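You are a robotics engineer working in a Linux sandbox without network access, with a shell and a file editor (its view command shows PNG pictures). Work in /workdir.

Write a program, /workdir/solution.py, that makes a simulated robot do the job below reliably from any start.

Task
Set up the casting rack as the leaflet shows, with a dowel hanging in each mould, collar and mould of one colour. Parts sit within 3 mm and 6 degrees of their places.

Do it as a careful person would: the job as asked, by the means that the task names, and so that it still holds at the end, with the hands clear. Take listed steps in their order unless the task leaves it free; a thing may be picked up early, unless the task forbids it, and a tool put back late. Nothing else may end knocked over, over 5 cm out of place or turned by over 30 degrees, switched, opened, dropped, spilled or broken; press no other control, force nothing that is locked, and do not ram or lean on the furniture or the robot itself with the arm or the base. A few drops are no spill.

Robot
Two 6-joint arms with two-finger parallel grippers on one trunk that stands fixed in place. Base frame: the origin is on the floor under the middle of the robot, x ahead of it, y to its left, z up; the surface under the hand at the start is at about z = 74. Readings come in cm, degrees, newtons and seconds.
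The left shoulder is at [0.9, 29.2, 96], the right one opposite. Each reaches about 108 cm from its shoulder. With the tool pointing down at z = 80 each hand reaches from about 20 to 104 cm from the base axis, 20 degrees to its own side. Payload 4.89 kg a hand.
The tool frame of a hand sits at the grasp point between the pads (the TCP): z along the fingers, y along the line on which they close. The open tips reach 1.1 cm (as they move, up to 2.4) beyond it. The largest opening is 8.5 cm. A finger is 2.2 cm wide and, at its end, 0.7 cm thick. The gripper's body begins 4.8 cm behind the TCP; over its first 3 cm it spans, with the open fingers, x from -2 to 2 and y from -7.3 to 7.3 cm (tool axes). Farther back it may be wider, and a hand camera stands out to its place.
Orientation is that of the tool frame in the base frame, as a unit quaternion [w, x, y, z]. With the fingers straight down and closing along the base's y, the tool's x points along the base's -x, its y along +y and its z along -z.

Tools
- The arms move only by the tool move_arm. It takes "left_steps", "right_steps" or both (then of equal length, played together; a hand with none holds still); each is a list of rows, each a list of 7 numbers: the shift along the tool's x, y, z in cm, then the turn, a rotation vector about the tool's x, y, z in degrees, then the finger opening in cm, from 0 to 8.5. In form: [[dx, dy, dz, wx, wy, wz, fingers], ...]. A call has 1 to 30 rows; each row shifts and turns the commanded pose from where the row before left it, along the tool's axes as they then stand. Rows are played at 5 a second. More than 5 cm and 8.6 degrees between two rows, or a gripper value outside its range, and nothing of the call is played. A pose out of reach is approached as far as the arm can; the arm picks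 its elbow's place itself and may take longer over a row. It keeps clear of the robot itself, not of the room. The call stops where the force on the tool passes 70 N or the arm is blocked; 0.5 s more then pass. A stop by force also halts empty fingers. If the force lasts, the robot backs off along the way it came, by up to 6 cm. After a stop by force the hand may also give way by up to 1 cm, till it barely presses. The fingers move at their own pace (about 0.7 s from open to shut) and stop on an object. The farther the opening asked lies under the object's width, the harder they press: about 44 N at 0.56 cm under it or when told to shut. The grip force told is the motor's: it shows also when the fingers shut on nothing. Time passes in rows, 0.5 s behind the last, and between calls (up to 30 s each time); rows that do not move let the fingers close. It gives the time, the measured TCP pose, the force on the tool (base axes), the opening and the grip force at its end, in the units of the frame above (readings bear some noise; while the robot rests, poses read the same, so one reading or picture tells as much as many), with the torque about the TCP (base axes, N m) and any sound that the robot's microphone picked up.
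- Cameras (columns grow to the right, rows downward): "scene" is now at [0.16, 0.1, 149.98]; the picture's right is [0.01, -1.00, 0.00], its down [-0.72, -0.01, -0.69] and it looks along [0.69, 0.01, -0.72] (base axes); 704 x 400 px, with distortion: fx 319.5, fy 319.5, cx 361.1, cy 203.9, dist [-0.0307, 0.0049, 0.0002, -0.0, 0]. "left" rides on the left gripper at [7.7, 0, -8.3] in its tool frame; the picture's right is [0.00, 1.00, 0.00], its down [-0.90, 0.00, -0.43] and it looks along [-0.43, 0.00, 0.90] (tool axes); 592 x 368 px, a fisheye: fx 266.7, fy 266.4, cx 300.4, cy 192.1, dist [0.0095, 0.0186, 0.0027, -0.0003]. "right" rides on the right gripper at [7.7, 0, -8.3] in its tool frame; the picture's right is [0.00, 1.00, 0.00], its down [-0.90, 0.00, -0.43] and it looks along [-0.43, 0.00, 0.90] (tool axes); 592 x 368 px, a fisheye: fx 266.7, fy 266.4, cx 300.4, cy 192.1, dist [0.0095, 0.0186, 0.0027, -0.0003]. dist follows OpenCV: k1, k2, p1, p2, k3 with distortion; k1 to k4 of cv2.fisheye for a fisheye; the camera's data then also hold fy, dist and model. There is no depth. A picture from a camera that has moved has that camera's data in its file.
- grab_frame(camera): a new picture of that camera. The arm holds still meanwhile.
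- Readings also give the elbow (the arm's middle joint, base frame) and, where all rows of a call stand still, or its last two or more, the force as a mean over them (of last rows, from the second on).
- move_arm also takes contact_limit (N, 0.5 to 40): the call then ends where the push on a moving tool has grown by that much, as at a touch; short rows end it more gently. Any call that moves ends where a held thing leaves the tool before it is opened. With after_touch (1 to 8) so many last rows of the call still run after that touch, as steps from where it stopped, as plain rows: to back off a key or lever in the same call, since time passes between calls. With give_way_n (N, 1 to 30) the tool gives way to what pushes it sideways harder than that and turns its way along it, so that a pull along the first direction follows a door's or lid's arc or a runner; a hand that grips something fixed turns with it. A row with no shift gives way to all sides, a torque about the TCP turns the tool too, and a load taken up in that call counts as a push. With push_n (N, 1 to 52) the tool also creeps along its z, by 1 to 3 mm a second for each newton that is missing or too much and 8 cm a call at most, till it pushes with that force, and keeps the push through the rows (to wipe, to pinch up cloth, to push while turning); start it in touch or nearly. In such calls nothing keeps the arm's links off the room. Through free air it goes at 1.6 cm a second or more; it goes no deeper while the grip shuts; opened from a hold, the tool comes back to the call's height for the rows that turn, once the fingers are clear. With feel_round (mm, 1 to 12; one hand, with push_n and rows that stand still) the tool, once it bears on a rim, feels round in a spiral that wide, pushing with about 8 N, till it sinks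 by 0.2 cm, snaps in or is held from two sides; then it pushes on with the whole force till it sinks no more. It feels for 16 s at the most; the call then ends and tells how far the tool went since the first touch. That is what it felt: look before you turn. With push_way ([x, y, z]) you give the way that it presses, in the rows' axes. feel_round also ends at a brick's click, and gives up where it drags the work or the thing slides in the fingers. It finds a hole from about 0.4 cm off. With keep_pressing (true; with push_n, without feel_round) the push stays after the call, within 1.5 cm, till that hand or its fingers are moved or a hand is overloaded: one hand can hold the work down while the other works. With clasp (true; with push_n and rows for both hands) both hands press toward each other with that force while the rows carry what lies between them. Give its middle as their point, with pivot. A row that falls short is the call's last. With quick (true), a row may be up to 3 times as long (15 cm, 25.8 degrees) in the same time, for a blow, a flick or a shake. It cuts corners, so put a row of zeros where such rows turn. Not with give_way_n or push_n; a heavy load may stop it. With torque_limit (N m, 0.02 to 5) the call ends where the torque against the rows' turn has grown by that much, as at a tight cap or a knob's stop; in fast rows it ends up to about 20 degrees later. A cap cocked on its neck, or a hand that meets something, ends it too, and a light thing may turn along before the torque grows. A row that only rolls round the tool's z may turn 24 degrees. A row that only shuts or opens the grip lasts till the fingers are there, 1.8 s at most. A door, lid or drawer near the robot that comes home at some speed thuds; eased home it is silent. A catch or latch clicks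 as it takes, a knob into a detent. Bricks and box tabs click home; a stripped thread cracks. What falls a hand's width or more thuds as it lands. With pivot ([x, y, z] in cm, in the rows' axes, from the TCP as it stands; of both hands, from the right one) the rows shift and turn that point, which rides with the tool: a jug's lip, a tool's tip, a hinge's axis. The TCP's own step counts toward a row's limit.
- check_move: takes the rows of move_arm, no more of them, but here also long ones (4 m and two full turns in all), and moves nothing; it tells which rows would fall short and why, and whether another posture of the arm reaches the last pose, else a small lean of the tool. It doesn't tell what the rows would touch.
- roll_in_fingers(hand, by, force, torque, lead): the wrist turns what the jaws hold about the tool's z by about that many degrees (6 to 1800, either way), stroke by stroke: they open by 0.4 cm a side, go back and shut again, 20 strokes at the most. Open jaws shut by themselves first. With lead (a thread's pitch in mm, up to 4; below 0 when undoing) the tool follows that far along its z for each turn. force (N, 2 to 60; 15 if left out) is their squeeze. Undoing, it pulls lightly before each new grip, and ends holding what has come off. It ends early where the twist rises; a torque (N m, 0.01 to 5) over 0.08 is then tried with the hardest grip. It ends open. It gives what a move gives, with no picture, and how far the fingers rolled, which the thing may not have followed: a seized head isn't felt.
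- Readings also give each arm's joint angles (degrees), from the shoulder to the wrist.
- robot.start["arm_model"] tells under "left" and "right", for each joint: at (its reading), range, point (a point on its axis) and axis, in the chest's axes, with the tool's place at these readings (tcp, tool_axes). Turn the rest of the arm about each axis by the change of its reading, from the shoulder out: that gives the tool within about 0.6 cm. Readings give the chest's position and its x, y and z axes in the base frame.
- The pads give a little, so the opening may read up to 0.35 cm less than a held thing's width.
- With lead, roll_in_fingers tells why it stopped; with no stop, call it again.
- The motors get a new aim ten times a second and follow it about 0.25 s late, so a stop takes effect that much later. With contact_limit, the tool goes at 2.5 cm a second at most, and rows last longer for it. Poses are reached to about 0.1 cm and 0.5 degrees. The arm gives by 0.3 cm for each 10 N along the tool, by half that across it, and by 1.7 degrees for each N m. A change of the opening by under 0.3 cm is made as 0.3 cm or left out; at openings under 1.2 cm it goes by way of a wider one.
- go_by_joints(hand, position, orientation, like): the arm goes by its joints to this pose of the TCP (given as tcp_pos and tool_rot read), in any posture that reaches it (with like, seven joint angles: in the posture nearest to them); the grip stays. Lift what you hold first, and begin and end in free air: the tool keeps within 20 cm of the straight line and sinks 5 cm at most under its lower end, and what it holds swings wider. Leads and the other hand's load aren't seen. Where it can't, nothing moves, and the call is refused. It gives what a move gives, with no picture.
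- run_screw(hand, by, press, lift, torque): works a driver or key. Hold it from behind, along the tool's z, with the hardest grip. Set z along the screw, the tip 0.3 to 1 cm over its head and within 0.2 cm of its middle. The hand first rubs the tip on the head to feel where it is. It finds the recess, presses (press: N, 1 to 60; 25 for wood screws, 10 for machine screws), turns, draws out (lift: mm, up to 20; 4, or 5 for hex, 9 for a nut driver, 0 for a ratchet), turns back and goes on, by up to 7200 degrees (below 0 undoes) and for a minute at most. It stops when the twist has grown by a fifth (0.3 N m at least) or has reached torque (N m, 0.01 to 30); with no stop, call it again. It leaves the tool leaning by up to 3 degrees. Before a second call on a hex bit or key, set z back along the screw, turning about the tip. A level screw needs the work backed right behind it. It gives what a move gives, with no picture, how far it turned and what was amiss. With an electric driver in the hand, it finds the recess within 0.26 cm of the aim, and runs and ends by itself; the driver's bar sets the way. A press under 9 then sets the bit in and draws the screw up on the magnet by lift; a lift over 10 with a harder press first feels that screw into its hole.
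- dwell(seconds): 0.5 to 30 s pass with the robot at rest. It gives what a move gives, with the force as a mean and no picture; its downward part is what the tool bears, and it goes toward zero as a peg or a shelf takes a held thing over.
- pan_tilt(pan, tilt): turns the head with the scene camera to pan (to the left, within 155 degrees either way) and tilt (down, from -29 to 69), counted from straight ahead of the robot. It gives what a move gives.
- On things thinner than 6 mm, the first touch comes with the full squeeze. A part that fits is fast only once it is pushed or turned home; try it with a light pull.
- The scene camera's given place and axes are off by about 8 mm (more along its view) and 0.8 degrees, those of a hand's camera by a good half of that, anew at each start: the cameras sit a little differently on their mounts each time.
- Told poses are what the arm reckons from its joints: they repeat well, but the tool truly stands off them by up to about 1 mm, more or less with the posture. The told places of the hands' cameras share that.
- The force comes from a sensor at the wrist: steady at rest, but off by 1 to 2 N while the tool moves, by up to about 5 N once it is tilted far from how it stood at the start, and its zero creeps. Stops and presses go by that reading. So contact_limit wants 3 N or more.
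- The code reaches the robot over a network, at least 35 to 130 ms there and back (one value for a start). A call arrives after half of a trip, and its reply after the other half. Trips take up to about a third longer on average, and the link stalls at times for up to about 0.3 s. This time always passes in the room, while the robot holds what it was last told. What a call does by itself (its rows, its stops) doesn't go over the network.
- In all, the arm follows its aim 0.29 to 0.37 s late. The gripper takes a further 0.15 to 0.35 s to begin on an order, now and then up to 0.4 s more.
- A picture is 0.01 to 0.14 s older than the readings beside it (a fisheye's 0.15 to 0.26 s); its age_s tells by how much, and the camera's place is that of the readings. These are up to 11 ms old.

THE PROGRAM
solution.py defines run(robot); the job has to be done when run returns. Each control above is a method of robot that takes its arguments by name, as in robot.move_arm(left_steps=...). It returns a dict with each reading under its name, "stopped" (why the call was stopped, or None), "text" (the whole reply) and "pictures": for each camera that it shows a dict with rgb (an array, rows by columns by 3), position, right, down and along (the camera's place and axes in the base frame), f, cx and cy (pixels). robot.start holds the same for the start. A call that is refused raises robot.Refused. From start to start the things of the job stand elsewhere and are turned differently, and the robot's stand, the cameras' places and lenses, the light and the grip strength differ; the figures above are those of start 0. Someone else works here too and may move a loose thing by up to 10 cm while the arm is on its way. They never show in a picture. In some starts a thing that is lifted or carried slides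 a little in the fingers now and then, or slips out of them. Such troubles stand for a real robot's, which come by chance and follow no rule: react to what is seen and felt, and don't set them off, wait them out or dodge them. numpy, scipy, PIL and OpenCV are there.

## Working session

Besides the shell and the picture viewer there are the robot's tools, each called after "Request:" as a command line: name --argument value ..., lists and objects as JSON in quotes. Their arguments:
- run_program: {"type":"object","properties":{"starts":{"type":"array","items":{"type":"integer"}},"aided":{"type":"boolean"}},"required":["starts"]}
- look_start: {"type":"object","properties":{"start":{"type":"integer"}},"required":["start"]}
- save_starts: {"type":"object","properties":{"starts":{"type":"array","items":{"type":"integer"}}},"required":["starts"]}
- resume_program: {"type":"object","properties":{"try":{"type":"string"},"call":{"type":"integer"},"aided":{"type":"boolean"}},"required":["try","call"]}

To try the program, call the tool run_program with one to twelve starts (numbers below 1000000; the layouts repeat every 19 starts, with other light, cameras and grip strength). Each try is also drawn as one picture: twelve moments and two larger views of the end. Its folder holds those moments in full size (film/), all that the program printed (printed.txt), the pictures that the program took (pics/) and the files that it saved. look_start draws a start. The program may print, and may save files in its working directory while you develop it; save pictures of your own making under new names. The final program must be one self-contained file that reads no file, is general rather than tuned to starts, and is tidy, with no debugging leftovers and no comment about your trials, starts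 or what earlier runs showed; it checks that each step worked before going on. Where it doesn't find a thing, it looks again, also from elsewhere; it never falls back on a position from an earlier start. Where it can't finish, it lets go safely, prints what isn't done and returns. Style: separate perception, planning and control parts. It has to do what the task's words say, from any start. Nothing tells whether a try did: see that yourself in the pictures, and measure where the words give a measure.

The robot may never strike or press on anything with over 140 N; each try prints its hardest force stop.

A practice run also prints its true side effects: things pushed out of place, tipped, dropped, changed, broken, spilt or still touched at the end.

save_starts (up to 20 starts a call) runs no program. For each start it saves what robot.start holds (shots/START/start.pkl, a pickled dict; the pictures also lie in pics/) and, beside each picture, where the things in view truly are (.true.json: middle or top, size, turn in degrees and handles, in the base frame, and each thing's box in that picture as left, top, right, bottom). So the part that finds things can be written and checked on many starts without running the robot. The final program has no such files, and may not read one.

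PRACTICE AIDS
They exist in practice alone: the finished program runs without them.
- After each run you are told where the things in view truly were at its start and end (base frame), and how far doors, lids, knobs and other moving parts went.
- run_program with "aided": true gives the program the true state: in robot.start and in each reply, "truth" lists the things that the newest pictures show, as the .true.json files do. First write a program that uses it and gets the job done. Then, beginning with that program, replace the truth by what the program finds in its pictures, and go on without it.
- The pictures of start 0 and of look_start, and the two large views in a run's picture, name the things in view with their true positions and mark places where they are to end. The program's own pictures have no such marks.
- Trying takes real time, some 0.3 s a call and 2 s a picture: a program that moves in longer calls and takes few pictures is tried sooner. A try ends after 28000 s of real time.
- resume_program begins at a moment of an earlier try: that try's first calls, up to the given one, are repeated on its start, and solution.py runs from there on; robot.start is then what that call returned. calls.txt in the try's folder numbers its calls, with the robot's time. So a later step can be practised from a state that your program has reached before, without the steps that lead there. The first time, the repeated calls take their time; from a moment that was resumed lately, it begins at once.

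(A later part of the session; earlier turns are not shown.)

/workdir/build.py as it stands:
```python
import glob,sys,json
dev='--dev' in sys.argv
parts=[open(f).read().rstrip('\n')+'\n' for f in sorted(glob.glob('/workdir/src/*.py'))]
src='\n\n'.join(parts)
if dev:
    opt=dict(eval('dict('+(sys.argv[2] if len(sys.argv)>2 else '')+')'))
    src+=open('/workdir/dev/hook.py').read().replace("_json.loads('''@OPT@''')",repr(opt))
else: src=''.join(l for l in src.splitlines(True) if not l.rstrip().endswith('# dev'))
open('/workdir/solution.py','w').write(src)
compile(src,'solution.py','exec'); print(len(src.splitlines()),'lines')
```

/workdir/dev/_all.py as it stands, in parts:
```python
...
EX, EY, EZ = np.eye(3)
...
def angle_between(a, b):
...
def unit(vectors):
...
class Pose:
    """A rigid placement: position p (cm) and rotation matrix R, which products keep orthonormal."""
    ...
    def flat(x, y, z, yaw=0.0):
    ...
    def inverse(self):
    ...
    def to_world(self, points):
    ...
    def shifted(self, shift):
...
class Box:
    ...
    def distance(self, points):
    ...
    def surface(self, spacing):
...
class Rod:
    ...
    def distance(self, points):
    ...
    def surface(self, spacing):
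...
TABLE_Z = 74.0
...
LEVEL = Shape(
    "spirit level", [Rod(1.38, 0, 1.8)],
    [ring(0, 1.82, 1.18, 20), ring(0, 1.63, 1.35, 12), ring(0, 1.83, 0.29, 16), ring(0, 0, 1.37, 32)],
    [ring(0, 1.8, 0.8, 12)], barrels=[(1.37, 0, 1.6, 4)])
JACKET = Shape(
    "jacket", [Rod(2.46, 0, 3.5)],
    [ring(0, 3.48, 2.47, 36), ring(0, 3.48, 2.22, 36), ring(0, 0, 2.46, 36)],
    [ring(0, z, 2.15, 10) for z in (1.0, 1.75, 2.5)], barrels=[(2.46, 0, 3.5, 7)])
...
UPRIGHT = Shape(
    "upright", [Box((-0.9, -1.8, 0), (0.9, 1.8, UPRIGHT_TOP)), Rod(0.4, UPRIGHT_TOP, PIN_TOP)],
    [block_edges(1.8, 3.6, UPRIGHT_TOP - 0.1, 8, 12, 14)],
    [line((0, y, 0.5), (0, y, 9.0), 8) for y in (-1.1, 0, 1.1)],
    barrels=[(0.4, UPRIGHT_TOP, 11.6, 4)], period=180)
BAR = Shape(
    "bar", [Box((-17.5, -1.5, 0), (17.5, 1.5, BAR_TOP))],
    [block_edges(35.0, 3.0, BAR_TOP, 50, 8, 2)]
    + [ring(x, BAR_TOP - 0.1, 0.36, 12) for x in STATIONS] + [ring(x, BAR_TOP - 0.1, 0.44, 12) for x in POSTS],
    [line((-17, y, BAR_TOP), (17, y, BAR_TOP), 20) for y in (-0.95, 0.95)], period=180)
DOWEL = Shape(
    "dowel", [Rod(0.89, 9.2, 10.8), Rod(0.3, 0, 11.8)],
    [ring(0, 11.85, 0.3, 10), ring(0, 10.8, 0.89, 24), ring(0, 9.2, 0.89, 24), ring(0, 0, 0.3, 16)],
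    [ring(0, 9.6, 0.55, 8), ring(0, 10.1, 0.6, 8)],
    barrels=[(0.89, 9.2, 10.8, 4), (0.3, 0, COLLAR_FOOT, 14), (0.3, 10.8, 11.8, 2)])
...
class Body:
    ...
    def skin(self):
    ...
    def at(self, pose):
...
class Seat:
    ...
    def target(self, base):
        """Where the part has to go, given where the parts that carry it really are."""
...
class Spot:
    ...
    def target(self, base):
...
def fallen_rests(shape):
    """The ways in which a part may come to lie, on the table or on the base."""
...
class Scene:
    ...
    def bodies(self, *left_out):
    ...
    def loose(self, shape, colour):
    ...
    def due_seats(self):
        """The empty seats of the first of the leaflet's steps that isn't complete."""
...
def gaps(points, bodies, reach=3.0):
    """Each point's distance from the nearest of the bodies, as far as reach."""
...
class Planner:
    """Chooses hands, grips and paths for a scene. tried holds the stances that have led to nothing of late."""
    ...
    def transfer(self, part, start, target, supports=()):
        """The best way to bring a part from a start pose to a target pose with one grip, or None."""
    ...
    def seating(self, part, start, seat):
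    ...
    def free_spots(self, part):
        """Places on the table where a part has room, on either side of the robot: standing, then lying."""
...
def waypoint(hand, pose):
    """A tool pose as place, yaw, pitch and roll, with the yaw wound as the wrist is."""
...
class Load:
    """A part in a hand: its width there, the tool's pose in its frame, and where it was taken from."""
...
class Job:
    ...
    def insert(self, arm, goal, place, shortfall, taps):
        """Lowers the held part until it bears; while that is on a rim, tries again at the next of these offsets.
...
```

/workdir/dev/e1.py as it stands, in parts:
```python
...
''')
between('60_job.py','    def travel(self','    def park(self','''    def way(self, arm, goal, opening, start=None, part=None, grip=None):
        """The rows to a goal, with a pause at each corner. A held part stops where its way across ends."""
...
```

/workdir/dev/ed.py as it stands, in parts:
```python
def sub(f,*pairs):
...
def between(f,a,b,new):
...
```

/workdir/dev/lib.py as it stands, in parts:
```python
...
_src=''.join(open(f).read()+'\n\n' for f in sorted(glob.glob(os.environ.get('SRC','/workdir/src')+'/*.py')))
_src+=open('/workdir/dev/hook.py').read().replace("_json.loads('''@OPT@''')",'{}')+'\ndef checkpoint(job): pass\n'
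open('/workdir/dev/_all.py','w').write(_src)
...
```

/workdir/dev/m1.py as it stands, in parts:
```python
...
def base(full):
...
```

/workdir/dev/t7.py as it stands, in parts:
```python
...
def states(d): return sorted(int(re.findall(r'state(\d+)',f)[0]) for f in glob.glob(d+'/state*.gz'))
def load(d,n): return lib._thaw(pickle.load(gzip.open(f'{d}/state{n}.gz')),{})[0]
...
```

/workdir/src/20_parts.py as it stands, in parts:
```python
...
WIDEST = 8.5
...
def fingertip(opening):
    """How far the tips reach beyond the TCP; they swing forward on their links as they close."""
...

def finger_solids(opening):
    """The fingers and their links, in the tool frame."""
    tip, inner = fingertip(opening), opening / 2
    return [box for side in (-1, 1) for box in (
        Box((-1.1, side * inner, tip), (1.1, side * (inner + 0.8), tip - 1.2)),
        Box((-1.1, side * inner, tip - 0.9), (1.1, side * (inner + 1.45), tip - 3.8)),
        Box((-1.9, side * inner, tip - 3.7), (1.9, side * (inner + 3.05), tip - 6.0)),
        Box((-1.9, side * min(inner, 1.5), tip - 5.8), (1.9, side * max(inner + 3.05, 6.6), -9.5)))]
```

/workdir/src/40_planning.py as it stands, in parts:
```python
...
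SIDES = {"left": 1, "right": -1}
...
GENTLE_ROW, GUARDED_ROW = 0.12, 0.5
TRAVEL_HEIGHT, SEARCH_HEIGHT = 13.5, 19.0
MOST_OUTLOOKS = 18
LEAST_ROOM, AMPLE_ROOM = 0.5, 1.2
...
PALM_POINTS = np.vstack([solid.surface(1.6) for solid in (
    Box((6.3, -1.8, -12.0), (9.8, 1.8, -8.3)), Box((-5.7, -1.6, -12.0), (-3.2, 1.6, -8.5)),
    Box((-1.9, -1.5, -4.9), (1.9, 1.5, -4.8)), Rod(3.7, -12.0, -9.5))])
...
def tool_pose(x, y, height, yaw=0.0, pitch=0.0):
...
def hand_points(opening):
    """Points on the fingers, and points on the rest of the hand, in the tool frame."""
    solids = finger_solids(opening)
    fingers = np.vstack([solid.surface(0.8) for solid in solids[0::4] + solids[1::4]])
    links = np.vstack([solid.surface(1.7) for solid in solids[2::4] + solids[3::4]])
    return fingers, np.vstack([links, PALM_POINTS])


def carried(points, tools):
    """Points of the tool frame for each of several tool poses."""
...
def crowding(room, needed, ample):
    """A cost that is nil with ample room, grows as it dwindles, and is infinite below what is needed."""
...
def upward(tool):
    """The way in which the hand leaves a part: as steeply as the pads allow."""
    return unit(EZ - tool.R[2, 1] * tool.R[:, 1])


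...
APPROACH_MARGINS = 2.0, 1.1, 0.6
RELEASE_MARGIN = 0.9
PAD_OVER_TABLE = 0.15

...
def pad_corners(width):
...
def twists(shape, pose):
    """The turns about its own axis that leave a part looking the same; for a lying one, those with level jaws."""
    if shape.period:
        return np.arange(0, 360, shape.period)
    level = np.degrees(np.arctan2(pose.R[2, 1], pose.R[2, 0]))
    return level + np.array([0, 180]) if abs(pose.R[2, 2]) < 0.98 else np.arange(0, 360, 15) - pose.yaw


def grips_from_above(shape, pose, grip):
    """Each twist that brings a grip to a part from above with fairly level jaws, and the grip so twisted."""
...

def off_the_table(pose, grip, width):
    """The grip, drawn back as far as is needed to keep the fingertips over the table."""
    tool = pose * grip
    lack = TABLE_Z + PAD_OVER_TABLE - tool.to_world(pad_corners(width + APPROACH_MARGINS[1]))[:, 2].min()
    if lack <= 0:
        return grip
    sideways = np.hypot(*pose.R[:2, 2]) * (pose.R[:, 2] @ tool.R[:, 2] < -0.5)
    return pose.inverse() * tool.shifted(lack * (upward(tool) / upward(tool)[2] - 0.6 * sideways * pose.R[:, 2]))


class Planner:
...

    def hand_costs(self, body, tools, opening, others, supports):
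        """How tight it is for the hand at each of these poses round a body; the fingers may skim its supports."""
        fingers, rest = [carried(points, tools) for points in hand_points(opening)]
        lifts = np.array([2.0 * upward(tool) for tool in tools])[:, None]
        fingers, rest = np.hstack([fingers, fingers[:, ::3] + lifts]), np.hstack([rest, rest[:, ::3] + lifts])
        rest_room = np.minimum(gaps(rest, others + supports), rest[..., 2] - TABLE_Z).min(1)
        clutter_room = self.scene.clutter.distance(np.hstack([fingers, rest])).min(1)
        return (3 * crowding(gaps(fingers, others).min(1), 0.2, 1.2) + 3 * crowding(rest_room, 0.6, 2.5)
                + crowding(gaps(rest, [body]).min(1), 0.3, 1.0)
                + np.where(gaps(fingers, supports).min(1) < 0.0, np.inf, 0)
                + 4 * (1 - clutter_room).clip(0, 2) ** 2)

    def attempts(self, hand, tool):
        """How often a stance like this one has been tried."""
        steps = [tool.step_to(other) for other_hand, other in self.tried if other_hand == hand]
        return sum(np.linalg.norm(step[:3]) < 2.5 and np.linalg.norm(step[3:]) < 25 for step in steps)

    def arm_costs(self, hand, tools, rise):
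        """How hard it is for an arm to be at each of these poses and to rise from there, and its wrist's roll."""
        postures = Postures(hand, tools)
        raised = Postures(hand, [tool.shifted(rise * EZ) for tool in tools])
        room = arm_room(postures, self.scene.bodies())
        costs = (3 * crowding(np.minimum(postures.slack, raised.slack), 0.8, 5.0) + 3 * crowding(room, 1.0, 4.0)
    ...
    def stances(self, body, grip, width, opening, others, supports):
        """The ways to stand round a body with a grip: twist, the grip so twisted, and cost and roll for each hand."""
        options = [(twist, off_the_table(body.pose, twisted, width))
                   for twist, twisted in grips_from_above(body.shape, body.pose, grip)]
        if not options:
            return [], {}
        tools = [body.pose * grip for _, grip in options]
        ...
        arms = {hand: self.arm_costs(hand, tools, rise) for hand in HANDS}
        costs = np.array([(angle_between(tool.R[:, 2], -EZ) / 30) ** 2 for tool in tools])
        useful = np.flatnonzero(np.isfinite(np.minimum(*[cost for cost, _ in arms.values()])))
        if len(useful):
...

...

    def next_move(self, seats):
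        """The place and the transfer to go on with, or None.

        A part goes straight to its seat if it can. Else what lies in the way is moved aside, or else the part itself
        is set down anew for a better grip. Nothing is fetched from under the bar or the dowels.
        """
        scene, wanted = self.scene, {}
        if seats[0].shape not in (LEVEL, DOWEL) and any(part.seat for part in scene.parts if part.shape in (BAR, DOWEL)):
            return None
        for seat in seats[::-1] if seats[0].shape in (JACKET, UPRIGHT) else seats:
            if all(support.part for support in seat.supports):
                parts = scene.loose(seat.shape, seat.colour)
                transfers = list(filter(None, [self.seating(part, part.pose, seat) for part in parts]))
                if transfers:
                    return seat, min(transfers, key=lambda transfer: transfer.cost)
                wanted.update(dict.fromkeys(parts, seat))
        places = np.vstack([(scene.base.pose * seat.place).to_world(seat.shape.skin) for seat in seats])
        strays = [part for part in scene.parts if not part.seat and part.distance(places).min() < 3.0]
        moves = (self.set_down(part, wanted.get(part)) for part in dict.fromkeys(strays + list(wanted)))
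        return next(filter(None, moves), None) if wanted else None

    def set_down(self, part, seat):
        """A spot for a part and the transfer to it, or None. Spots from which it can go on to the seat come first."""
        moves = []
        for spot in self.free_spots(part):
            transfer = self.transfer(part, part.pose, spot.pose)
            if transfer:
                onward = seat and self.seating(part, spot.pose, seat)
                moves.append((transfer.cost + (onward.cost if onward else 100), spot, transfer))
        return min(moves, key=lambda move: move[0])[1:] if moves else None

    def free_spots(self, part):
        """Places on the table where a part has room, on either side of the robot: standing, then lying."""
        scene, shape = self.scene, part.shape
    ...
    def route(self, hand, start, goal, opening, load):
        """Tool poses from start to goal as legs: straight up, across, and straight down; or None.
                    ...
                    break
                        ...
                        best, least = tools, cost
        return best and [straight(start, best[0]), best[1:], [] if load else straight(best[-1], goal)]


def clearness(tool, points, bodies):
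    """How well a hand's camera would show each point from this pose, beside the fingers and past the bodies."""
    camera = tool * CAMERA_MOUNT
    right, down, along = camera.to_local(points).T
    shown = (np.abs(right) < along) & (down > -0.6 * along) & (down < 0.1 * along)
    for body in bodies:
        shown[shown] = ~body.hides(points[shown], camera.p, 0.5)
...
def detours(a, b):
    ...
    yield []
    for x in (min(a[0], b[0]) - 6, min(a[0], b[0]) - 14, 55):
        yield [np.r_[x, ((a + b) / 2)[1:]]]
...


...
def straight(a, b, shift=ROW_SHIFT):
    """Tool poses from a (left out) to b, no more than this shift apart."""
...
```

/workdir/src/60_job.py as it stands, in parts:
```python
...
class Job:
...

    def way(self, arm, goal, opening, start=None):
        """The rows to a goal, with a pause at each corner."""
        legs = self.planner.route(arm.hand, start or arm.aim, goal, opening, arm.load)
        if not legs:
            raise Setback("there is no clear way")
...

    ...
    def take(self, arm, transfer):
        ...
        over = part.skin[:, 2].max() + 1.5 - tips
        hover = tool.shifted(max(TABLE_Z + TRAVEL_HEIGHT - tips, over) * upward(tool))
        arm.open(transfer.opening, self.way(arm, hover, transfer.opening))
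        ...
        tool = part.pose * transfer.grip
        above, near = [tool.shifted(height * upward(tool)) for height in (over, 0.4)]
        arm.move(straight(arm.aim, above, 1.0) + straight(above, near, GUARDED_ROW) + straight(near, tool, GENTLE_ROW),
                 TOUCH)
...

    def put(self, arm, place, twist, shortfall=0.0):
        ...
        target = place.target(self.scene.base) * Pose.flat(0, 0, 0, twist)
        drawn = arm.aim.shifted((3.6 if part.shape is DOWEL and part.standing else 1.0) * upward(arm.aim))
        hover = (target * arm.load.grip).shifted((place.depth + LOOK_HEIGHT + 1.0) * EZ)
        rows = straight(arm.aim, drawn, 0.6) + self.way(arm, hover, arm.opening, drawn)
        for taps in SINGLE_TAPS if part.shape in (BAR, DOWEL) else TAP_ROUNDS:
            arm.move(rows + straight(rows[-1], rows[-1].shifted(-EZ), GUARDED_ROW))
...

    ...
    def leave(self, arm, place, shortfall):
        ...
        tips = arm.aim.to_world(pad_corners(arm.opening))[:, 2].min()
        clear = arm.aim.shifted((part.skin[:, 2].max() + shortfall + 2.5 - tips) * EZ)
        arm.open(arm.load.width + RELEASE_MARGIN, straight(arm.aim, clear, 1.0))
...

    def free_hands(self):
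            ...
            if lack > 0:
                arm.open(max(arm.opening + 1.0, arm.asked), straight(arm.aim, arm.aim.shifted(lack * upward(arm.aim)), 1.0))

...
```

View /workdir/v/a.png

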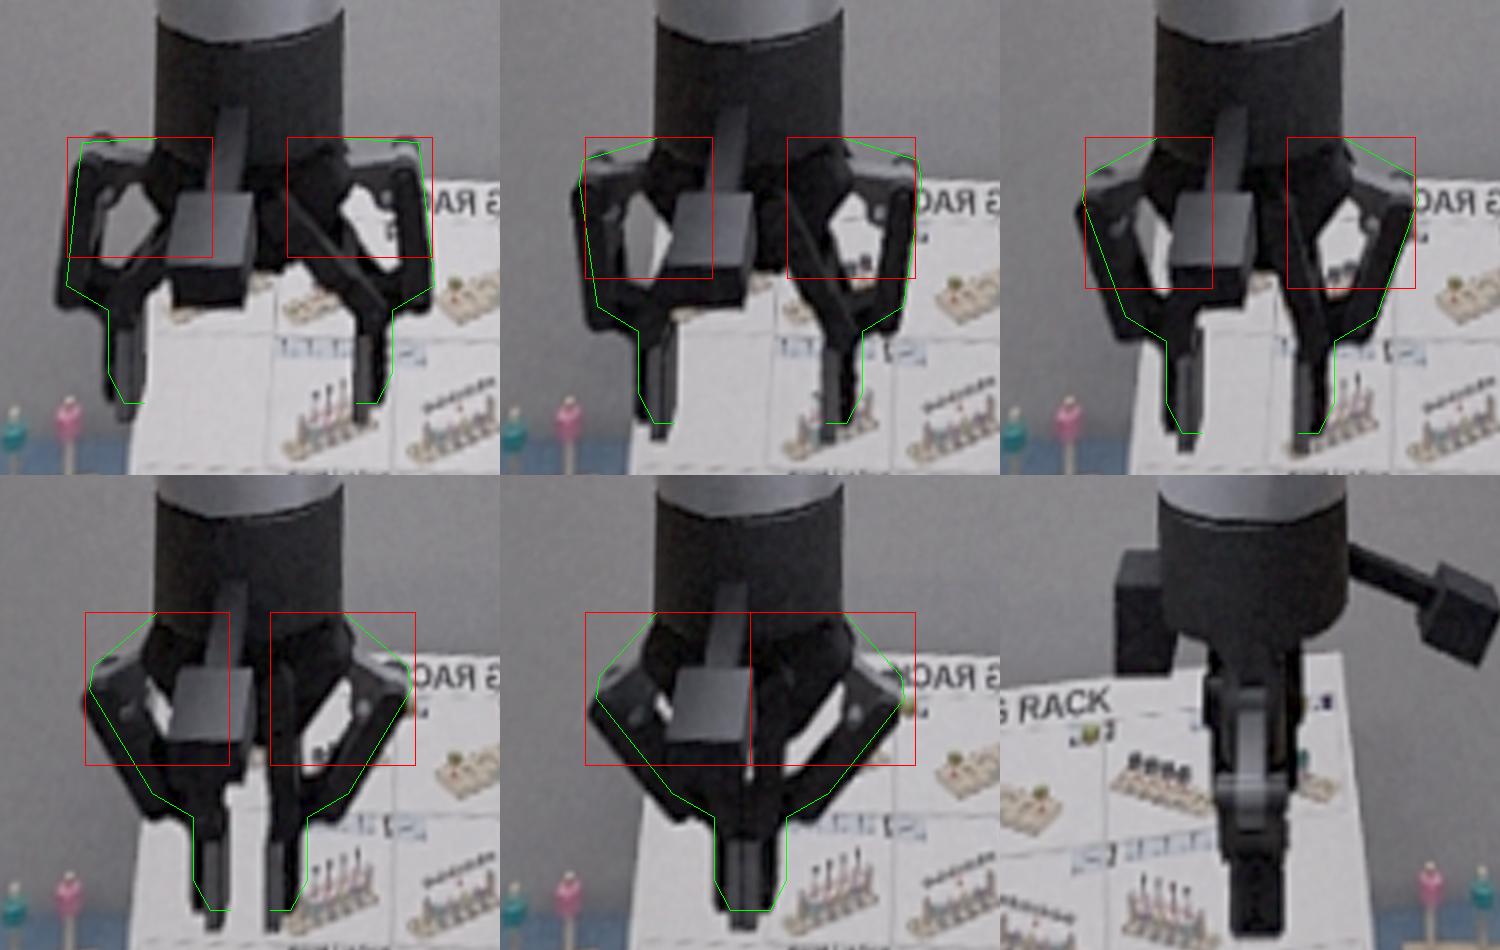

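```bash
cd /workdir; cp -r src /tmp/src_022; cat > dev/t20.py <<'E'
# share of lying dowels behind/in front of the rack that can be fetched: RUN STATE N
from t7 import *
d=sys.argv[1]; rng=np.random.default_rng(1); res=[]; t0=time.time()
for k in range(int(sys.argv[3])):
    sc=load(d,int(sys.argv[2])); seat=sc.due_seats()[0]; part=sc.loose(seat.shape,seat.colour)[0]; B=sc.base; L=sc.fixtures[0]
    rests=[r for r in fallen_rests(part.shape) if r.to_world(part.shape.skin)[:,2].min()<1]
    while True:
        x=rng.uniform(B.pose.p[0]+4.8,L.pose.p[0]) if len(sys.argv)<5 else B.pose.p[0]-rng.uniform(4.8,12); y=B.pose.p[1]+rng.uniform(-16,16)
        pose=Pose.flat(x,y,TABLE_Z,rng.random()*360)*rests[rng.integers(len(rests))]; b=part.at(pose)
        if gaps(b.skin,sc.bodies(part)).min()>0.0: break
    part.pose=pose; pl=Planner(sc); t=time.time()
    m=pl.seating(part,pose,seat) or pl.transfer(part,pose,next(pl.free_spots(part)).pose) or any(pl.transfer(part,pose,s.pose) for s in list(pl.free_spots(part))[1::3])
    ax=pose.R[:,2]
    res.append(bool(m))
    if os.environ.get('V'): print('x %.1f y %.0f dir %4.0f gapB %.1f gapL %.1f'%(x-B.pose.p[0],y-B.pose.p[1],np.degrees(np.arctan2(ax[1],ax[0])),B.distance(b.skin).min(),L.distance(b.skin).min()),m if isinstance(m,bool) else (round(m.cost,1),m.width,m.opening,waypoint(m.hand,pose*m.grip)[3:].round().tolist()),'%.0fs'%(time.time()-t),flush=True)
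print(d,part,'corridor %.1f'%(L.pose.p[0]-B.pose.p[0]),sum(res),'/',len(res),round(time.time()-t0),'s')
E
python3 dev/t20.py runs/021_start30 25 30 & python3 dev/t20.py runs/020_start29 156 30; wait; ls runs/020_start29/state*
```

```text
runs/021_start30 purple dowel corridor 13.0 2 / 30 122 s
runs/020_start29 purple dowel corridor 10.0 1 / 30 124 s
runs/020_start29/state102.gz
runs/020_start29/state112.gz
runs/020_start29/state122.gz
runs/020_start29/state133.gz
runs/020_start29/state145.gz
runs/020_start29/state156.gz
runs/020_start29/state169.gz
runs/020_start29/state181.gz
runs/020_start29/state192.gz
runs/020_start29/state26.gz
runs/020_start29/state37.gz
runs/020_start29/state48.gz
runs/020_start29/state59.gz
runs/020_start29/state70.gz
runs/020_start29/state81.gz
runs/020_start29/state92.gz
```

```bash
cd /workdir; cat > /tmp/e.py <<'E'
import sys; sys.path.insert(0,'/workdir/dev')
from ed import *
sub('20_parts.py','''def finger_solids(opening):
    """The fingers and their links, in the tool frame."""
''','''def link_outline(opening):
    """The corners of a finger's linkage as y and z in the tool frame, from the palm round to the knuckle and back."""
    tip, inner, swing = fingertip(opening), opening / 2, np.radians(39 - 45.8 * opening / WIDEST)
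    knuckle = np.array([3.7, -8.1]) + 3.17 * np.array([np.cos(swing), np.sin(swing)])
    return np.array([(0, -4.8), (inner, tip - 3.8), (inner + 3.15, tip - 4.2), knuckle, (knuckle[0], -9.5)])


def finger_solids(opening):
    """Blocks round the fingers and their links, in the tool frame."""
''')
sub('40_planning.py',
'''    solids = finger_solids(opening)
    fingers = np.vstack([solid.surface(0.8) for solid in solids[0::4] + solids[1::4]])
    links = np.vstack([solid.surface(1.7) for solid in solids[2::4] + solids[3::4]])
    return fingers, np.vstack([links, PALM_POINTS])
''','''    solids, corners = finger_solids(opening), link_outline(opening)
    fingers = np.vstack([solid.surface(0.8) for solid in solids[0::4] + solids[1::4]])
    links = [(x, side * y, z) for a, b in zip(corners, corners[1:]) for y, z in np.linspace(a, b, 5)[1:]
             for side in (-1, 1) for x in (-1.8, 0, 1.8)]
    return fingers, np.vstack([links, PALM_POINTS])
''',
'''    """The way in which the hand leaves a part: as steeply as the pads allow."""
    return unit(EZ - tool.R[2, 1] * tool.R[:, 1])
''','''    """The way in which the pads slide off a part as steeply as they can."""
    return unit(EZ - tool.R[2, 1] * tool.R[:, 1])


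def risen(tool, height):
    """The pose of a hand that has left a part by this much: first off it, then straight up."""
    return tool.shifted(min(height, PARTING) * upward(tool) + max(height - PARTING, 0) * EZ)
''',
'TRAVEL_HEIGHT, SEARCH_HEIGHT = 13.5, 19.0','TRAVEL_HEIGHT, SEARCH_HEIGHT, PARTING = 13.5, 19.0, 2.0',
'''for a lying one, those with level jaws."""''','''for a lying one, nearly level jaws."""''',
'''    return level + np.array([0, 180]) if abs(pose.R[2, 2]) < 0.98 else np.arange(0, 360, 15) - pose.yaw
''','''    if abs(pose.R[2, 2]) > 0.98:
        return np.arange(0, 360, 15) - pose.yaw
    return level + np.add.outer((0, 180), (0, -6, 6, -12, 12)).ravel()
''',
'''def off_the_table(pose, grip, width):
    """The grip, drawn back as far as is needed to keep the fingertips over the table."""
    tool = pose * grip
    lack = TABLE_Z + PAD_OVER_TABLE - tool.to_world(pad_corners(width + APPROACH_MARGINS[1]))[:, 2].min()
''','''def bite(grip, width):
    """How far the pads reach past the axis of a part that they take from the side."""
    return (grip.to_world(pad_corners(width))[:, :2] @ unit(grip.R[:2, 2])).max()


def off_the_table(pose, grip, width, opening):
    """The grip, drawn back as far as is needed to keep the fingertips over the table."""
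    tool = pose * grip
    lack = TABLE_Z + PAD_OVER_TABLE - tool.to_world(np.vstack([pad_corners(width), pad_corners(opening)]))[:, 2].min()
''',
'''        options = [(twist, off_the_table(body.pose, twisted, width))
                   for twist, twisted in grips_from_above(body.shape, body.pose, grip)]
''','''        options = [(twist, off_the_table(body.pose, twisted, width, opening))
                   for twist, twisted in grips_from_above(body.shape, body.pose, grip)]
        if not body.shape.period and abs(body.pose.R[2, 2]) < 0.5:
            options = [option for option in options if bite(option[1], width) > LEAST_BITE]
''',
'PAD_OVER_TABLE = 0.15','PAD_OVER_TABLE, LEAST_BITE = 0.15, 0.2',
'''        costs = np.array([(angle_between(tool.R[:, 2], -EZ) / 30) ** 2 for tool in tools])
''','''        costs = np.array([(angle_between(tool.R[:, 2], -EZ) / 30) ** 2 + 10 * abs(tool.R[2, 1]) * (not body.standing)
                          for tool in tools])
''',
)
between('40_planning.py','    def hand_costs(','    def attempts(','''    def hand_costs(self, body, tools, opening, others, supports):
        """How tight it is for the hand at each of these poses round a body, and on the way up from there.

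        The fingers may skim the body's supports.
        """
        fingers, rest = hand_points(opening)
        costs = np.zeros(len(tools))
        for heights, every in (([0.0], 1), (np.arange(PARTING, TRAVEL_HEIGHT, PARTING), 2)):
            open_yet = np.flatnonzero(np.isfinite(costs))
            if not len(open_yet):
                break
            poses = [risen(tools[k], height) for k in open_yet for height in heights]
            tips, palm = [carried(points, poses).reshape(len(open_yet), -1, 3) for points in (fingers[::every ** 2], rest[::every])]
            palm_room = np.minimum(gaps(palm, others + supports), palm[..., 2] - TABLE_Z).min(1)
            clutter_room = self.scene.clutter.distance(np.hstack([tips, palm])).min(1)
            costs[open_yet] = np.maximum(costs[open_yet], (
                3 * crowding(gaps(tips, others).min(1), 0.2, 1.2) + 3 * crowding(palm_room, 0.6, 2.5)
                + crowding(gaps(palm, [body]).min(1), 0.3, 1.0) + 4 * (1 - clutter_room).clip(0, 2) ** 2
                + np.where(gaps(tips, supports).min(1) < 0.0, np.inf, 0)))
        return costs

''')
E
python3 /tmp/e.py; sed -n 1,30p dev/ed.py; V=1 python3 dev/t20.py runs/021_start30 25 30 > /tmp/a.txt & python3 dev/t20.py runs/020_start29 156 30; wait; cat /tmp/a.txt
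```

```text
def sub(f,*pairs):
    f='/workdir/src/'+f; s=open(f).read()
    for a,b in zip(pairs[::2],pairs[1::2]):
        assert a in s,(f,a)
        s=s.replace(a,b)
    open(f,'w').write(s)
def between(f,a,b,new):
    f='/workdir/src/'+f; s=open(f).read(); i=s.index(a); j=s.index(b,i) if b else len(s)
    open(f,'w').write(s[:i]+new+s[j:])
runs/020_start29 purple dowel corridor 10.0 7 / 30 126 s
x 9.0 y 14 dir   52 gapB 0.1 gapL 0.7 (np.float64(3.8), 0.6, 2.6, [52.0, -6.0, -0.0]) 1s
x 6.5 y -8 dir  -90 gapB 1.1 gapL 5.7 False 5s
x 9.7 y -8 dir  -58 gapB 1.6 gapL 0.2 (np.float64(5.6), 0.6, 2.6, [122.0, -14.0, 0.0]) 1s
x 9.0 y 0 dir  -89 gapB 3.5 gapL 3.2 (np.float64(3.5), 1.78, 3.7800000000000002, [-89.0, 14.0, 0.0]) 1s
x 10.7 y 11 dir  101 gapB 3.7 gapL 0.9 (np.float64(10.8), 1.78, 2.88, [106.0, -36.0, 7.0]) 0s
x 6.8 y 9 dir   76 gapB 0.3 gapL 4.5 (np.float64(9.9), 1.78, 2.38, [80.0, -26.0, 7.0]) 1s
x 7.6 y 1 dir   71 gapB 0.7 gapL 3.2 (np.float64(13.4), 1.78, 2.38, [61.0, -35.0, -15.0]) 0s
x 9.6 y 11 dir  -98 gapB 3.1 gapL 2.4 (np.float64(11.4), 1.78, 3.7800000000000002, [-103.0, -36.0, -7.0]) 0s
x 8.8 y -9 dir   48 gapB 0.3 gapL 0.4 (np.float64(5.1), 0.6, 2.6, [47.0, 14.0, 6.0]) 1s
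x 9.0 y 9 dir  106 gapB 1.6 gapL 2.2 (np.float64(5.5), 0.6, 2.6, [106.0, 14.0, -0.0]) 1s
x 11.8 y -12 dir  -96 gapB 6.1 gapL 0.4 False 5s
x 6.3 y -3 dir   83 gapB 0.9 gapL 5.4 False 6s
x 6.5 y 16 dir  -87 gapB 0.6 gapL 5.7 False 5s
x 8.9 y 15 dir  103 gapB 1.6 gapL 2.7 (np.float64(4.8), 0.6, 2.6, [103.0, 4.0, 0.0]) 1s
x 11.0 y -2 dir   75 gapB 4.6 gapL 0.4 (np.float64(5.7), 0.6, 2.6, [75.0, 24.0, 0.0]) 1s
x 7.2 y 9 dir   90 gapB 1.1 gapL 5.3 (np.float64(13.7), 0.6, 1.2, [86.0, 23.0, 13.0]) 1s
x 9.7 y -8 dir   95 gapB 3.7 gapL 2.4 (np.float64(11.6), 1.78, 2.88, [95.0, -36.0, -0.0]) 0s
x 7.2 y -13 dir  -93 gapB 1.7 gapL 5.1 (np.float64(10.2), 0.6, 1.7000000000000002, [-91.0, 24.0, -7.0]) 1s
x 8.3 y 6 dir   56 gapB 0.0 gapL 1.5 (np.float64(3.9), 0.6, 2.6, [56.0, -6.0, -0.0]) 1s
x 10.0 y -4 dir -117 gapB 2.5 gapL 0.2 (np.float64(5.7), 0.6, 2.6, [-117.0, 4.0, 6.0]) 1s
x 11.5 y -1 dir   98 gapB 5.0 gapL 0.4 (np.float64(10.9), 0.6, 1.7000000000000002, [96.0, -6.0, -12.0]) 1s
x 10.1 y -7 dir -104 gapB 3.6 gapL 1.2 (np.float64(8.4), 1.78, 3.7800000000000002, [-109.0, -36.0, -7.0]) 0s
x 9.4 y 12 dir   71 gapB 2.3 gapL 1.6 (np.float64(4.4), 0.6, 2.6, [71.0, 4.0, 0.0]) 1s
x 7.2 y 15 dir   95 gapB 0.5 gapL 5.2 False 5s
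x 10.7 y 15 dir  -85 gapB 4.6 gapL 1.4 (np.float64(6.4), 0.6, 1.7000000000000002, [-85.0, 14.0, -0.0]) 1s
x 10.6 y 7 dir  -70 gapB 3.2 gapL 0.3 (np.float64(4.1), 0.6, 2.6, [-70.0, -6.0, -0.0]) 1s
x 12.1 y -3 dir   95 gapB 6.0 gapL 0.1 False 5s
x 6.5 y 2 dir  -80 gapB 0.2 gapL 5.0 (np.float64(12.6), 1.78, 2.38, [-85.0, -36.0, -7.0]) 0s
x 7.9 y -6 dir -102 gapB 1.5 gapL 3.7 (np.float64(4.9), 0.6, 2.6, [-102.0, 14.0, 0.0]) 1s
x 8.2 y 6 dir  119 gapB 0.0 gapL 1.8 (np.float64(5.2), 0.6, 2.6, [119.0, -6.0, 0.0]) 1s
runs/021_start30 purple dowel corridor 13.0 24 / 30 51 s
```

```bash
cd /workdir; cat > /tmp/e.py <<'E'
import sys; sys.path.insert(0,'/workdir/dev')
from ed import *
between('40_planning.py','    def next_move(','    def set_down(','''    def next_move(self, seats):
        """The place and the transfer to go on with, or None. Nothing is fetched from under the bar or the dowels."""
        scene = self.scene
        if seats[0].shape not in (LEVEL, DOWEL) and any(part.seat for part in scene.parts if part.shape in (BAR, DOWEL)):
            return None
        ready = [seat for seat in seats if all(support.part for support in seat.supports)]
        return next(filter(None, self.moves(ready[::-1] if seats[0].shape in (JACKET, UPRIGHT) else ready)), None)

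    def moves(self, seats):
        """The ways to go on with these seats, best first; those that don't work are None.

        Parts go straight to their seats if they can, but a fallen dowel is fetched before the others hang in the way.
        Else what lies in the way is moved aside, or else a part is set down anew for a better grip.
        """
        scene = self.scene
        wanted = {part: seat for seat in seats[::-1] for part in scene.loose(seat.shape, seat.colour)}
        for part, seat in wanted.items():
            if part.shape is DOWEL and not part.standing:
                yield self.direct([part], seat) or self.set_down(part, seat)
        for seat in seats:
            yield self.direct(scene.loose(seat.shape, seat.colour), seat)
        if wanted:
            places = np.vstack([(scene.base.pose * seat.place).to_world(seat.shape.skin) for seat in seats])
            strays = [part for part in scene.parts if not part.seat and part.distance(places).min() < 3.0]
            for part in dict.fromkeys(strays + list(wanted)):
                yield self.set_down(part, wanted.get(part))

    def direct(self, parts, seat):
        """The seat and the best transfer of one of these parts to it, or None."""
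        transfers = list(filter(None, [self.seating(part, part.pose, seat) for part in parts]))
        return (seat, min(transfers, key=lambda transfer: transfer.cost)) if transfers else None

''')
sub('40_planning.py',
'''        return best and [straight(start, best[0]), best[1:], [] if load else straight(best[-1], goal)]
''','''        return best and [straight(start, best[0]), best[1:], [] if load else straight(best[-1], goal)]

    def frontal_route(self, hand, start, goal, opening, load):
        """A route that stays low until it's in front of the goal, so that a part that falls can be got at; or None."""
        forward = self.scene.base.pose.R[:, 1] * np.sign(self.scene.base.pose.R[0, 1])
        first = self.route(hand, start, goal.shifted(-FRONT_LANE * forward - goal.p[2] * EZ), opening, load)
        second = first and self.route(hand, first[1][-1], goal, opening, load)
        return second and first + second
''',
'    for x in (min(a[0], b[0]) - 6, min(a[0], b[0]) - 14, 55):','    for x in np.r_[min(a[0], b[0]) - np.array([0, 6, 14]), 55]:',
'MOST_OUTLOOKS = 18','FRONT_LANE = 9.5\nMOST_OUTLOOKS = 18')
sub('60_job.py',
'''    def way(self, arm, goal, opening, start=None):
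        """The rows to a goal, with a pause at each corner."""
        legs = self.planner.route(arm.hand, start or arm.aim, goal, opening, arm.load)
''','''    def way(self, arm, goal, opening, start=None, frontal=False):
        """The rows to a goal, with a pause at each corner."""
        errand = arm.hand, start or arm.aim, goal, opening, arm.load
        legs = frontal and self.planner.frontal_route(*errand) or self.planner.route(*errand)
''',
'hover = tool.shifted(max(TABLE_Z + TRAVEL_HEIGHT - tips, over) * upward(tool))','hover = risen(tool, max(TABLE_Z + TRAVEL_HEIGHT - tips, over))',
'above, near = [tool.shifted(height * upward(tool)) for height in (over, 0.4)]','above, near = risen(tool, over), risen(tool, 0.4)',
'drawn = arm.aim.shifted((3.6 if part.shape is DOWEL and part.standing else 1.0) * upward(arm.aim))','drawn = risen(arm.aim, 3.6 if part.shape is DOWEL and part.standing else PARTING)',
'''        rows = straight(arm.aim, drawn, 0.6) + self.way(arm, hover, arm.opening, drawn)
''','''        frontal = part.shape is DOWEL and isinstance(place, Seat)
        rows = straight(arm.aim, drawn, 0.6) + self.way(arm, hover, arm.opening, drawn, frontal)
''',
'clear = arm.aim.shifted((part.skin[:, 2].max() + shortfall + 2.5 - tips) * EZ)','clear = risen(arm.aim, part.skin[:, 2].max() + shortfall + 2.5 - tips)',
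'straight(arm.aim, arm.aim.shifted(lack * upward(arm.aim)), 1.0)','straight(arm.aim, risen(arm.aim, lack), 1.0)')
E
python3 /tmp/e.py; cat > dev/t21.py <<'E'
# plans each recorded state's next move, and prints the carry route: RUN...
from t7 import *
for d in sys.argv[1:]:
    print('==',d)
    for n in states(d):
        sc=load(d,n); pl=Planner(sc); t0=time.time(); seats=sc.due_seats()
        if os.environ.get('ONLY') and os.environ['ONLY'] not in seats[0].shape.name: continue
        m=pl.next_move(seats)
        if not m: print(n,'NONE',seats[0]); continue
        place,t=m; p=t.part; tool=p.pose*t.grip; t1=time.time()
        tips = tool.to_world(pad_corners(t.width))[:, 2].min(); over = p.skin[:, 2].max() + 1.5 - tips
        r1=pl.route(t.hand,tool_pose(52,48*SIDES[t.hand],30),risen(tool,max(TABLE_Z + TRAVEL_HEIGHT - tips, over)),t.opening,None)
        ld=Load(p,t.width,t.grip); target=place.target(sc.base)*Pose.flat(0,0,0,t.twist)
        e=(t.hand,risen(tool,3.6 if p.shape is DOWEL and p.standing else PARTING),(target*t.grip).shifted((place.depth+3)*EZ),t.width,ld)
        r=p.shape is DOWEL and pl.frontal_route(*e); tag='front' if r else 'direct'; r=r or pl.route(*e)
        def at(T): q=(T*t.grip.inverse()); return '(%.0f,%.0f,%.1f)'%(*(q.p-sc.base.pose.p)[:2],q.to_world(p.shape.skin)[:,2].min()-74)
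        print(n,p,t.hand,'%.1f'%t.cost,t.width,waypoint(t.hand,tool)[3:].round(),'' if r1 else 'NOROUTE1',tag,r and ' '.join(at(l[0])+'..'+at(l[len(l)//2])+'..'+at(l[-1]) for l in r[1::3]),r and sum(map(len,r)),'%.1fs %.1fs'%(t1-t0,time.time()-t1),flush=True)
E
python3 dev/t21.py runs/020_start29 runs/021_start30 > /tmp/a.txt & ONLY=dowel python3 dev/t21.py runs/020_start31 runs/013_start2[578] runs/012_start2[13]; wait; cat /tmp/a.txt
```

```text
== runs/020_start31
160 purple dowel right 0.4 1.78 [-75.  -1.   0.]  front (9,-34,6.1)..(-10,-12,6.1)..(-10,12,6.1) (-8,12,15.1)..(-3,12,15.1)..(-1,13,15.1) 29 0.1s 0.1s
173 yellow dowel right 0.0 1.78 [-15.  -1.  -0.]  front (9,-39,6.1)..(-8,-20,6.1)..(-10,5,6.1) (-8,5,15.1)..(-3,6,15.1)..(-0,6,15.1) 28 0.0s 0.1s
186 pink dowel right 0.2 1.78 [60. -1.  1.]  front (8,-26,6.1)..(-7,-16,6.1)..(-9,-2,6.1) (-7,-2,15.1)..(-2,-1,15.1)..(0,-1,15.1) 23 0.1s 0.1s
197 teal dowel right 0.0 1.78 [0. 1. 0.]  front (9,-30,6.1)..(-0,-19,6.1)..(-9,-9,6.1) (-7,-8,15.1)..(-2,-8,15.1)..(1,-8,15.1) 20 0.0s 0.0s
== runs/013_start25
164 purple dowel right 1.5 1.78 [-75.  19.   1.]  front (1,-37,6.1)..(-11,-17,6.1)..(-10,12,6.1) (-8,12,15.1)..(-3,12,15.1)..(-1,12,15.1) 31 0.2s 0.1s
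177 yellow dowel right 0.2 1.78 [ 0.  9. -1.]  front (3,-39,6.1)..(-10,-18,6.1)..(-10,5,6.1) (-8,5,15.1)..(-3,5,15.1)..(-0,6,15.1) 26 0.1s 0.1s
189 pink dowel right 0.4 1.78 [60. -1.  1.]  front (3,-26,6.1)..(-3,-14,6.1)..(-9,-2,6.1) (-7,-2,15.1)..(-2,-1,15.1)..(0,-1,15.1) 20 0.1s 0.0s
200 teal dowel right 0.0 1.78 [-0.  2. -0.]  front (3,-30,6.1)..(-4,-18,6.1)..(-9,-9,6.1) (-6,-9,15.1)..(-2,-8,15.1)..(1,-8,15.1) 19 0.0s 0.0s
== runs/013_start27
155 purple dowel right 0.9 1.78 [-75.   9.   1.]  front (9,-31,6.1)..(-8,-13,6.1)..(-10,12,6.1) (-8,12,15.1)..(-3,12,15.1)..(-1,12,15.1) 27 0.1s 0.1s
168 yellow dowel right 0.2 1.78 [ 0. 10. -0.]  front (10,-36,6.1)..(-8,-18,6.1)..(-10,5,6.1) (-7,5,15.1)..(-3,6,15.1)..(-0,6,15.1) 27 0.1s 0.1s
180 pink dowel right 0.3 1.78 [60. -1.  1.]  front (9,-23,6.1)..(-7,-15,6.1)..(-9,-2,6.1) (-7,-2,15.1)..(-2,-1,15.1)..(0,-1,15.1) 21 0.1s 0.1s
191 teal dowel right 0.0 1.78 [-0.  1. -0.]  front (9,-28,6.1)..(-6,-20,6.1)..(-9,-8,6.1) (-7,-8,15.1)..(-2,-8,15.1)..(0,-8,15.1) 21 0.0s 0.1s
== runs/013_start28
151 purple dowel right 1.8 1.78 [-75.  19.   2.]  front (8,-28,6.1)..(-9,-9,6.1)..(-9,13,6.1) (-7,13,15.1)..(-2,12,15.1)..(0,12,15.1) 26 0.2s 0.1s
165 yellow dowel right 0.5 1.78 [ 0. 11. -0.]  front (9,-32,6.1)..(-7,-16,6.1)..(-10,6,6.1) (-7,6,15.1)..(-2,6,15.1)..(-0,6,15.1) 26 0.1s 0.1s
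176 pink dowel right 0.5 1.78 [75. 10.  1.]  front (7,-22,6.1)..(-10,-19,6.1)..(-10,-1,6.1) (-7,-1,15.1)..(-2,-1,15.1)..(-0,-1,15.1) 24 0.1s 0.1s
187 teal dowel right 0.0 1.78 [0. 2. 0.]  front (8,-25,6.1)..(-7,-18,6.1)..(-10,-8,6.1) (-7,-8,15.1)..(-3,-8,15.1)..(-0,-8,15.1) 21 0.0s 0.1s
== runs/012_start21
171 purple dowel right 1.5 1.78 [60. 21. -1.]  front (9,-36,6.1)..(-9,-13,6.1)..(-9,13,6.1) (-7,13,15.1)..(-2,13,15.1)..(0,13,15.1) 29 0.2s 0.1s
183 yellow dowel right 0.3 1.78 [-0. 10.  0.]  front (7,-39,6.1)..(-9,-18,6.1)..(-9,6,6.1) (-7,6,15.1)..(-2,6,15.1)..(0,6,15.1) 26 0.1s 0.1s
196 pink dowel right 0.1 1.78 [30.  0.  1.]  front (14,-30,6.1)..(-5,-19,6.1)..(-9,-1,6.1) (-7,-1,15.1)..(-2,-1,15.1)..(0,-1,15.1) 26 0.0s 0.1s
208 teal dowel right 0.0 1.78 [-0.  2. -1.]  front (12,-32,6.1)..(0,-19,6.1)..(-10,-8,6.1) (-7,-8,15.1)..(-2,-8,15.1)..(-0,-8,15.1) 21 0.0s 0.0s
== runs/012_start23
156 purple dowel right 1.6 1.78 [-90.  18.   0.]  front (5,-37,6.1)..(-10,-14,6.1)..(-10,12,6.1) (-8,12,15.1)..(-3,12,15.1)..(-0,12,15.1) 28 0.2s 0.1s
169 yellow dowel right 0.2 1.78 [-0.  9.  0.]  front (5,-40,6.1)..(-2,-18,6.1)..(-10,5,6.1) (-7,5,15.1)..(-3,6,15.1)..(-0,6,15.1) 25 0.1s 0.0s
181 pink dowel right 0.2 1.78 [45.  0.  0.]  front (6,-29,6.1)..(-7,-18,6.1)..(-9,-2,6.1) (-7,-1,15.1)..(-2,-1,15.1)..(0,-1,15.1) 22 0.0s 0.1s
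192 teal dowel right 0.0 1.78 [15.  1. -0.]  front (6,-32,6.1)..(-2,-20,6.1)..(-9,-8,6.1) (-7,-8,15.1)..(-2,-8,15.1)..(0,-8,15.1) 20 0.0s 0.0s
== runs/020_start29
26 spirit level right 0.0 2.8 [15. -0.  0.]  direct (-7,-24,5.2)..(-3,-20,5.2)..(-2,-18,5.2) 6 0.0s 0.0s
37 jacket left 0.0 4.95 [-15.  -0.   0.]  direct (-20,15,5.2)..(-10,4,5.2)..(-1,-8,5.2) 13 0.1s 0.0s
48 jacket left 0.1 4.95 [-30.  -0.   0.]  direct (-12,33,6.2)..(-6,15,6.2)..(-0,-1,6.2) 16 0.1s 0.0s
59 jacket left 0.2 4.95 [-45.  -0.   0.]  direct (-6,39,5.2)..(-17,20,5.2)..(1,6,5.2) 25 0.1s 0.1s
70 jacket left 0.3 4.95 [45. -0.  0.]  direct (-10,24,5.2)..(-4,18,5.2)..(1,12,5.2) 9 0.1s 0.0s
81 purple mould right 0.3 4.8 [30. 10.  0.]  direct (0,-29,7.8)..(1,-8,7.8)..(1,12,7.8) 17 0.1s 0.0s
92 yellow mould right 0.0 4.8 [30. -0.  0.]  direct (-17,-21,7.8)..(-7,-6,7.8)..(1,6,7.8) 14 0.0s 0.0s
102 pink mould right 0.0 4.8 [15. -0.  0.]  direct (-13,-34,7.8)..(-6,-18,7.8)..(-0,-1,7.8) 15 0.0s 0.0s
112 teal mould right 0.1 4.8 [15. -0.  0.]  direct (-0,-37,7.8)..(-0,-22,7.8)..(-1,-8,7.8) 13 0.0s 0.0s
122 upright left 0.5 1.8 [-11.  10.   0.]  direct (-3,27,8.2)..(-2,7,8.2)..(-1,-13,8.2) 18 0.2s 0.0s
133 upright left 2.4 1.8 [-15.  20.   0.]  direct (17,26,6.2)..(9,22,6.2)..(2,18,6.2) 9 0.1s 0.0s
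145 bar right 0.2 3.0 [91. -0.  0.]  direct (-10,0,15.6)..(-5,1,15.7)..(0,2,15.7) 10 0.0s 0.0s
156 purple dowel right 1.1 1.78 [-60.   9.   1.]  front (11,-37,6.1)..(-8,-20,6.1)..(-8,13,6.1) (-6,13,15.1)..(-1,13,15.1)..(1,12,15.1) 34 0.1s 0.1s
169 yellow dowel right 0.3 1.78 [ 0. 10. -1.]  front (12,-40,6.1)..(-7,-19,6.1)..(-9,7,6.1) (-7,6,15.1)..(-2,6,15.1)..(1,6,15.1) 28 0.1s 0.1s
181 pink dowel right 0.3 1.78 [-60.  -0.  -1.]  front (9,-28,6.1)..(-7,-16,6.1)..(-10,-0,6.1) (-7,-0,15.1)..(-2,-1,15.1)..(-0,-1,15.1) 23 0.1s 0.1s
192 teal dowel right 0.0 1.78 [-0.  2. -1.]  front (10,-32,6.1)..(-7,-22,6.1)..(-10,-7,6.1) (-8,-7,15.1)..(-3,-8,15.1)..(-1,-8,15.1) 23 0.0s 0.1s
== runs/021_start30
0 upright left 5.7 0.8 [-55.  20.   0.]  direct (23,27,8.2)..(12,22,8.2)..(1,18,8.2) 18 0.6s 0.0s
14 bar right 0.3 3.0 [88. -0.  0.]  direct (-8,0,15.7)..(-3,2,15.7)..(0,2,15.7) 9 0.0s 0.0s
25 purple dowel right 0.2 1.78 [-60.  -1.   1.]  front (10,-36,6.1)..(-9,-19,6.1)..(-9,13,6.1) (-7,13,15.1)..(-2,13,15.1)..(0,13,15.1) 35 0.0s 0.1s
37 purple dowel right 4.8 0.6 [82. 12. -6.]  front (7,-18,13.0)..(-7,-28,13.1)..(-21,-38,13.2) (-19,-38,13.2)..(-14,-38,13.2)..(-11,-38,13.2) 21 17.3s 0.1s
49 purple dowel right 5.0 0.6 [82. 12. -6.]  front (7,-18,13.0)..(-7,-28,13.1)..(-21,-38,13.2) (-19,-38,13.2)..(-14,-38,13.2)..(-11,-38,13.2) 21 17.2s 0.1s
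60 purple dowel right 5.1 0.6 [82. 12. -6.]  front (7,-18,13.0)..(-7,-28,13.1)..(-21,-38,13.2) (-19,-38,13.2)..(-14,-38,13.2)..(-11,-38,13.2) 21 18.4s 0.1s
71 purple dowel right 4.8 0.6 [82. 12. -6.]  front (7,-18,13.0)..(-7,-28,13.1)..(-21,-38,13.2) (-19,-38,13.2)..(-14,-38,13.2)..(-11,-38,13.2) 21 18.5s 0.1s
77 purple dowel right 4.8 0.6 [82. 12. -6.]  front (7,-18,13.0)..(-7,-28,13.1)..(-21,-38,13.1) (-19,-38,13.1)..(-14,-38,13.1)..(-11,-38,13.1) 21 18.1s 0.1s
```

```bash
cd /workdir; sed -n '1,2p;36,38p;140,142p;175,178p' runs/021_start30/calls.txt; wc -l runs/021_start30/calls.txt; cp runs/021_start30/state37.gz st/30_state177.gz; python3 build.py --dev "state='/workdir/st/30_state177.gz'"
```

```text
1 2.5 s move_arm
2 2.8 s grab_frame
36 86.7 s grab_frame
37 92.0 s move_arm
38 98.5 s move_arm
140 383.4 s grab_frame
141 389.0 s move_arm
142 395.7 s move_arm
175 479.2 s grab_frame
176 482.9 s move_arm
177 483.2 s grab_frame
178 492.5 s move_arm
218 runs/021_start30/calls.txt
2287 lines
```

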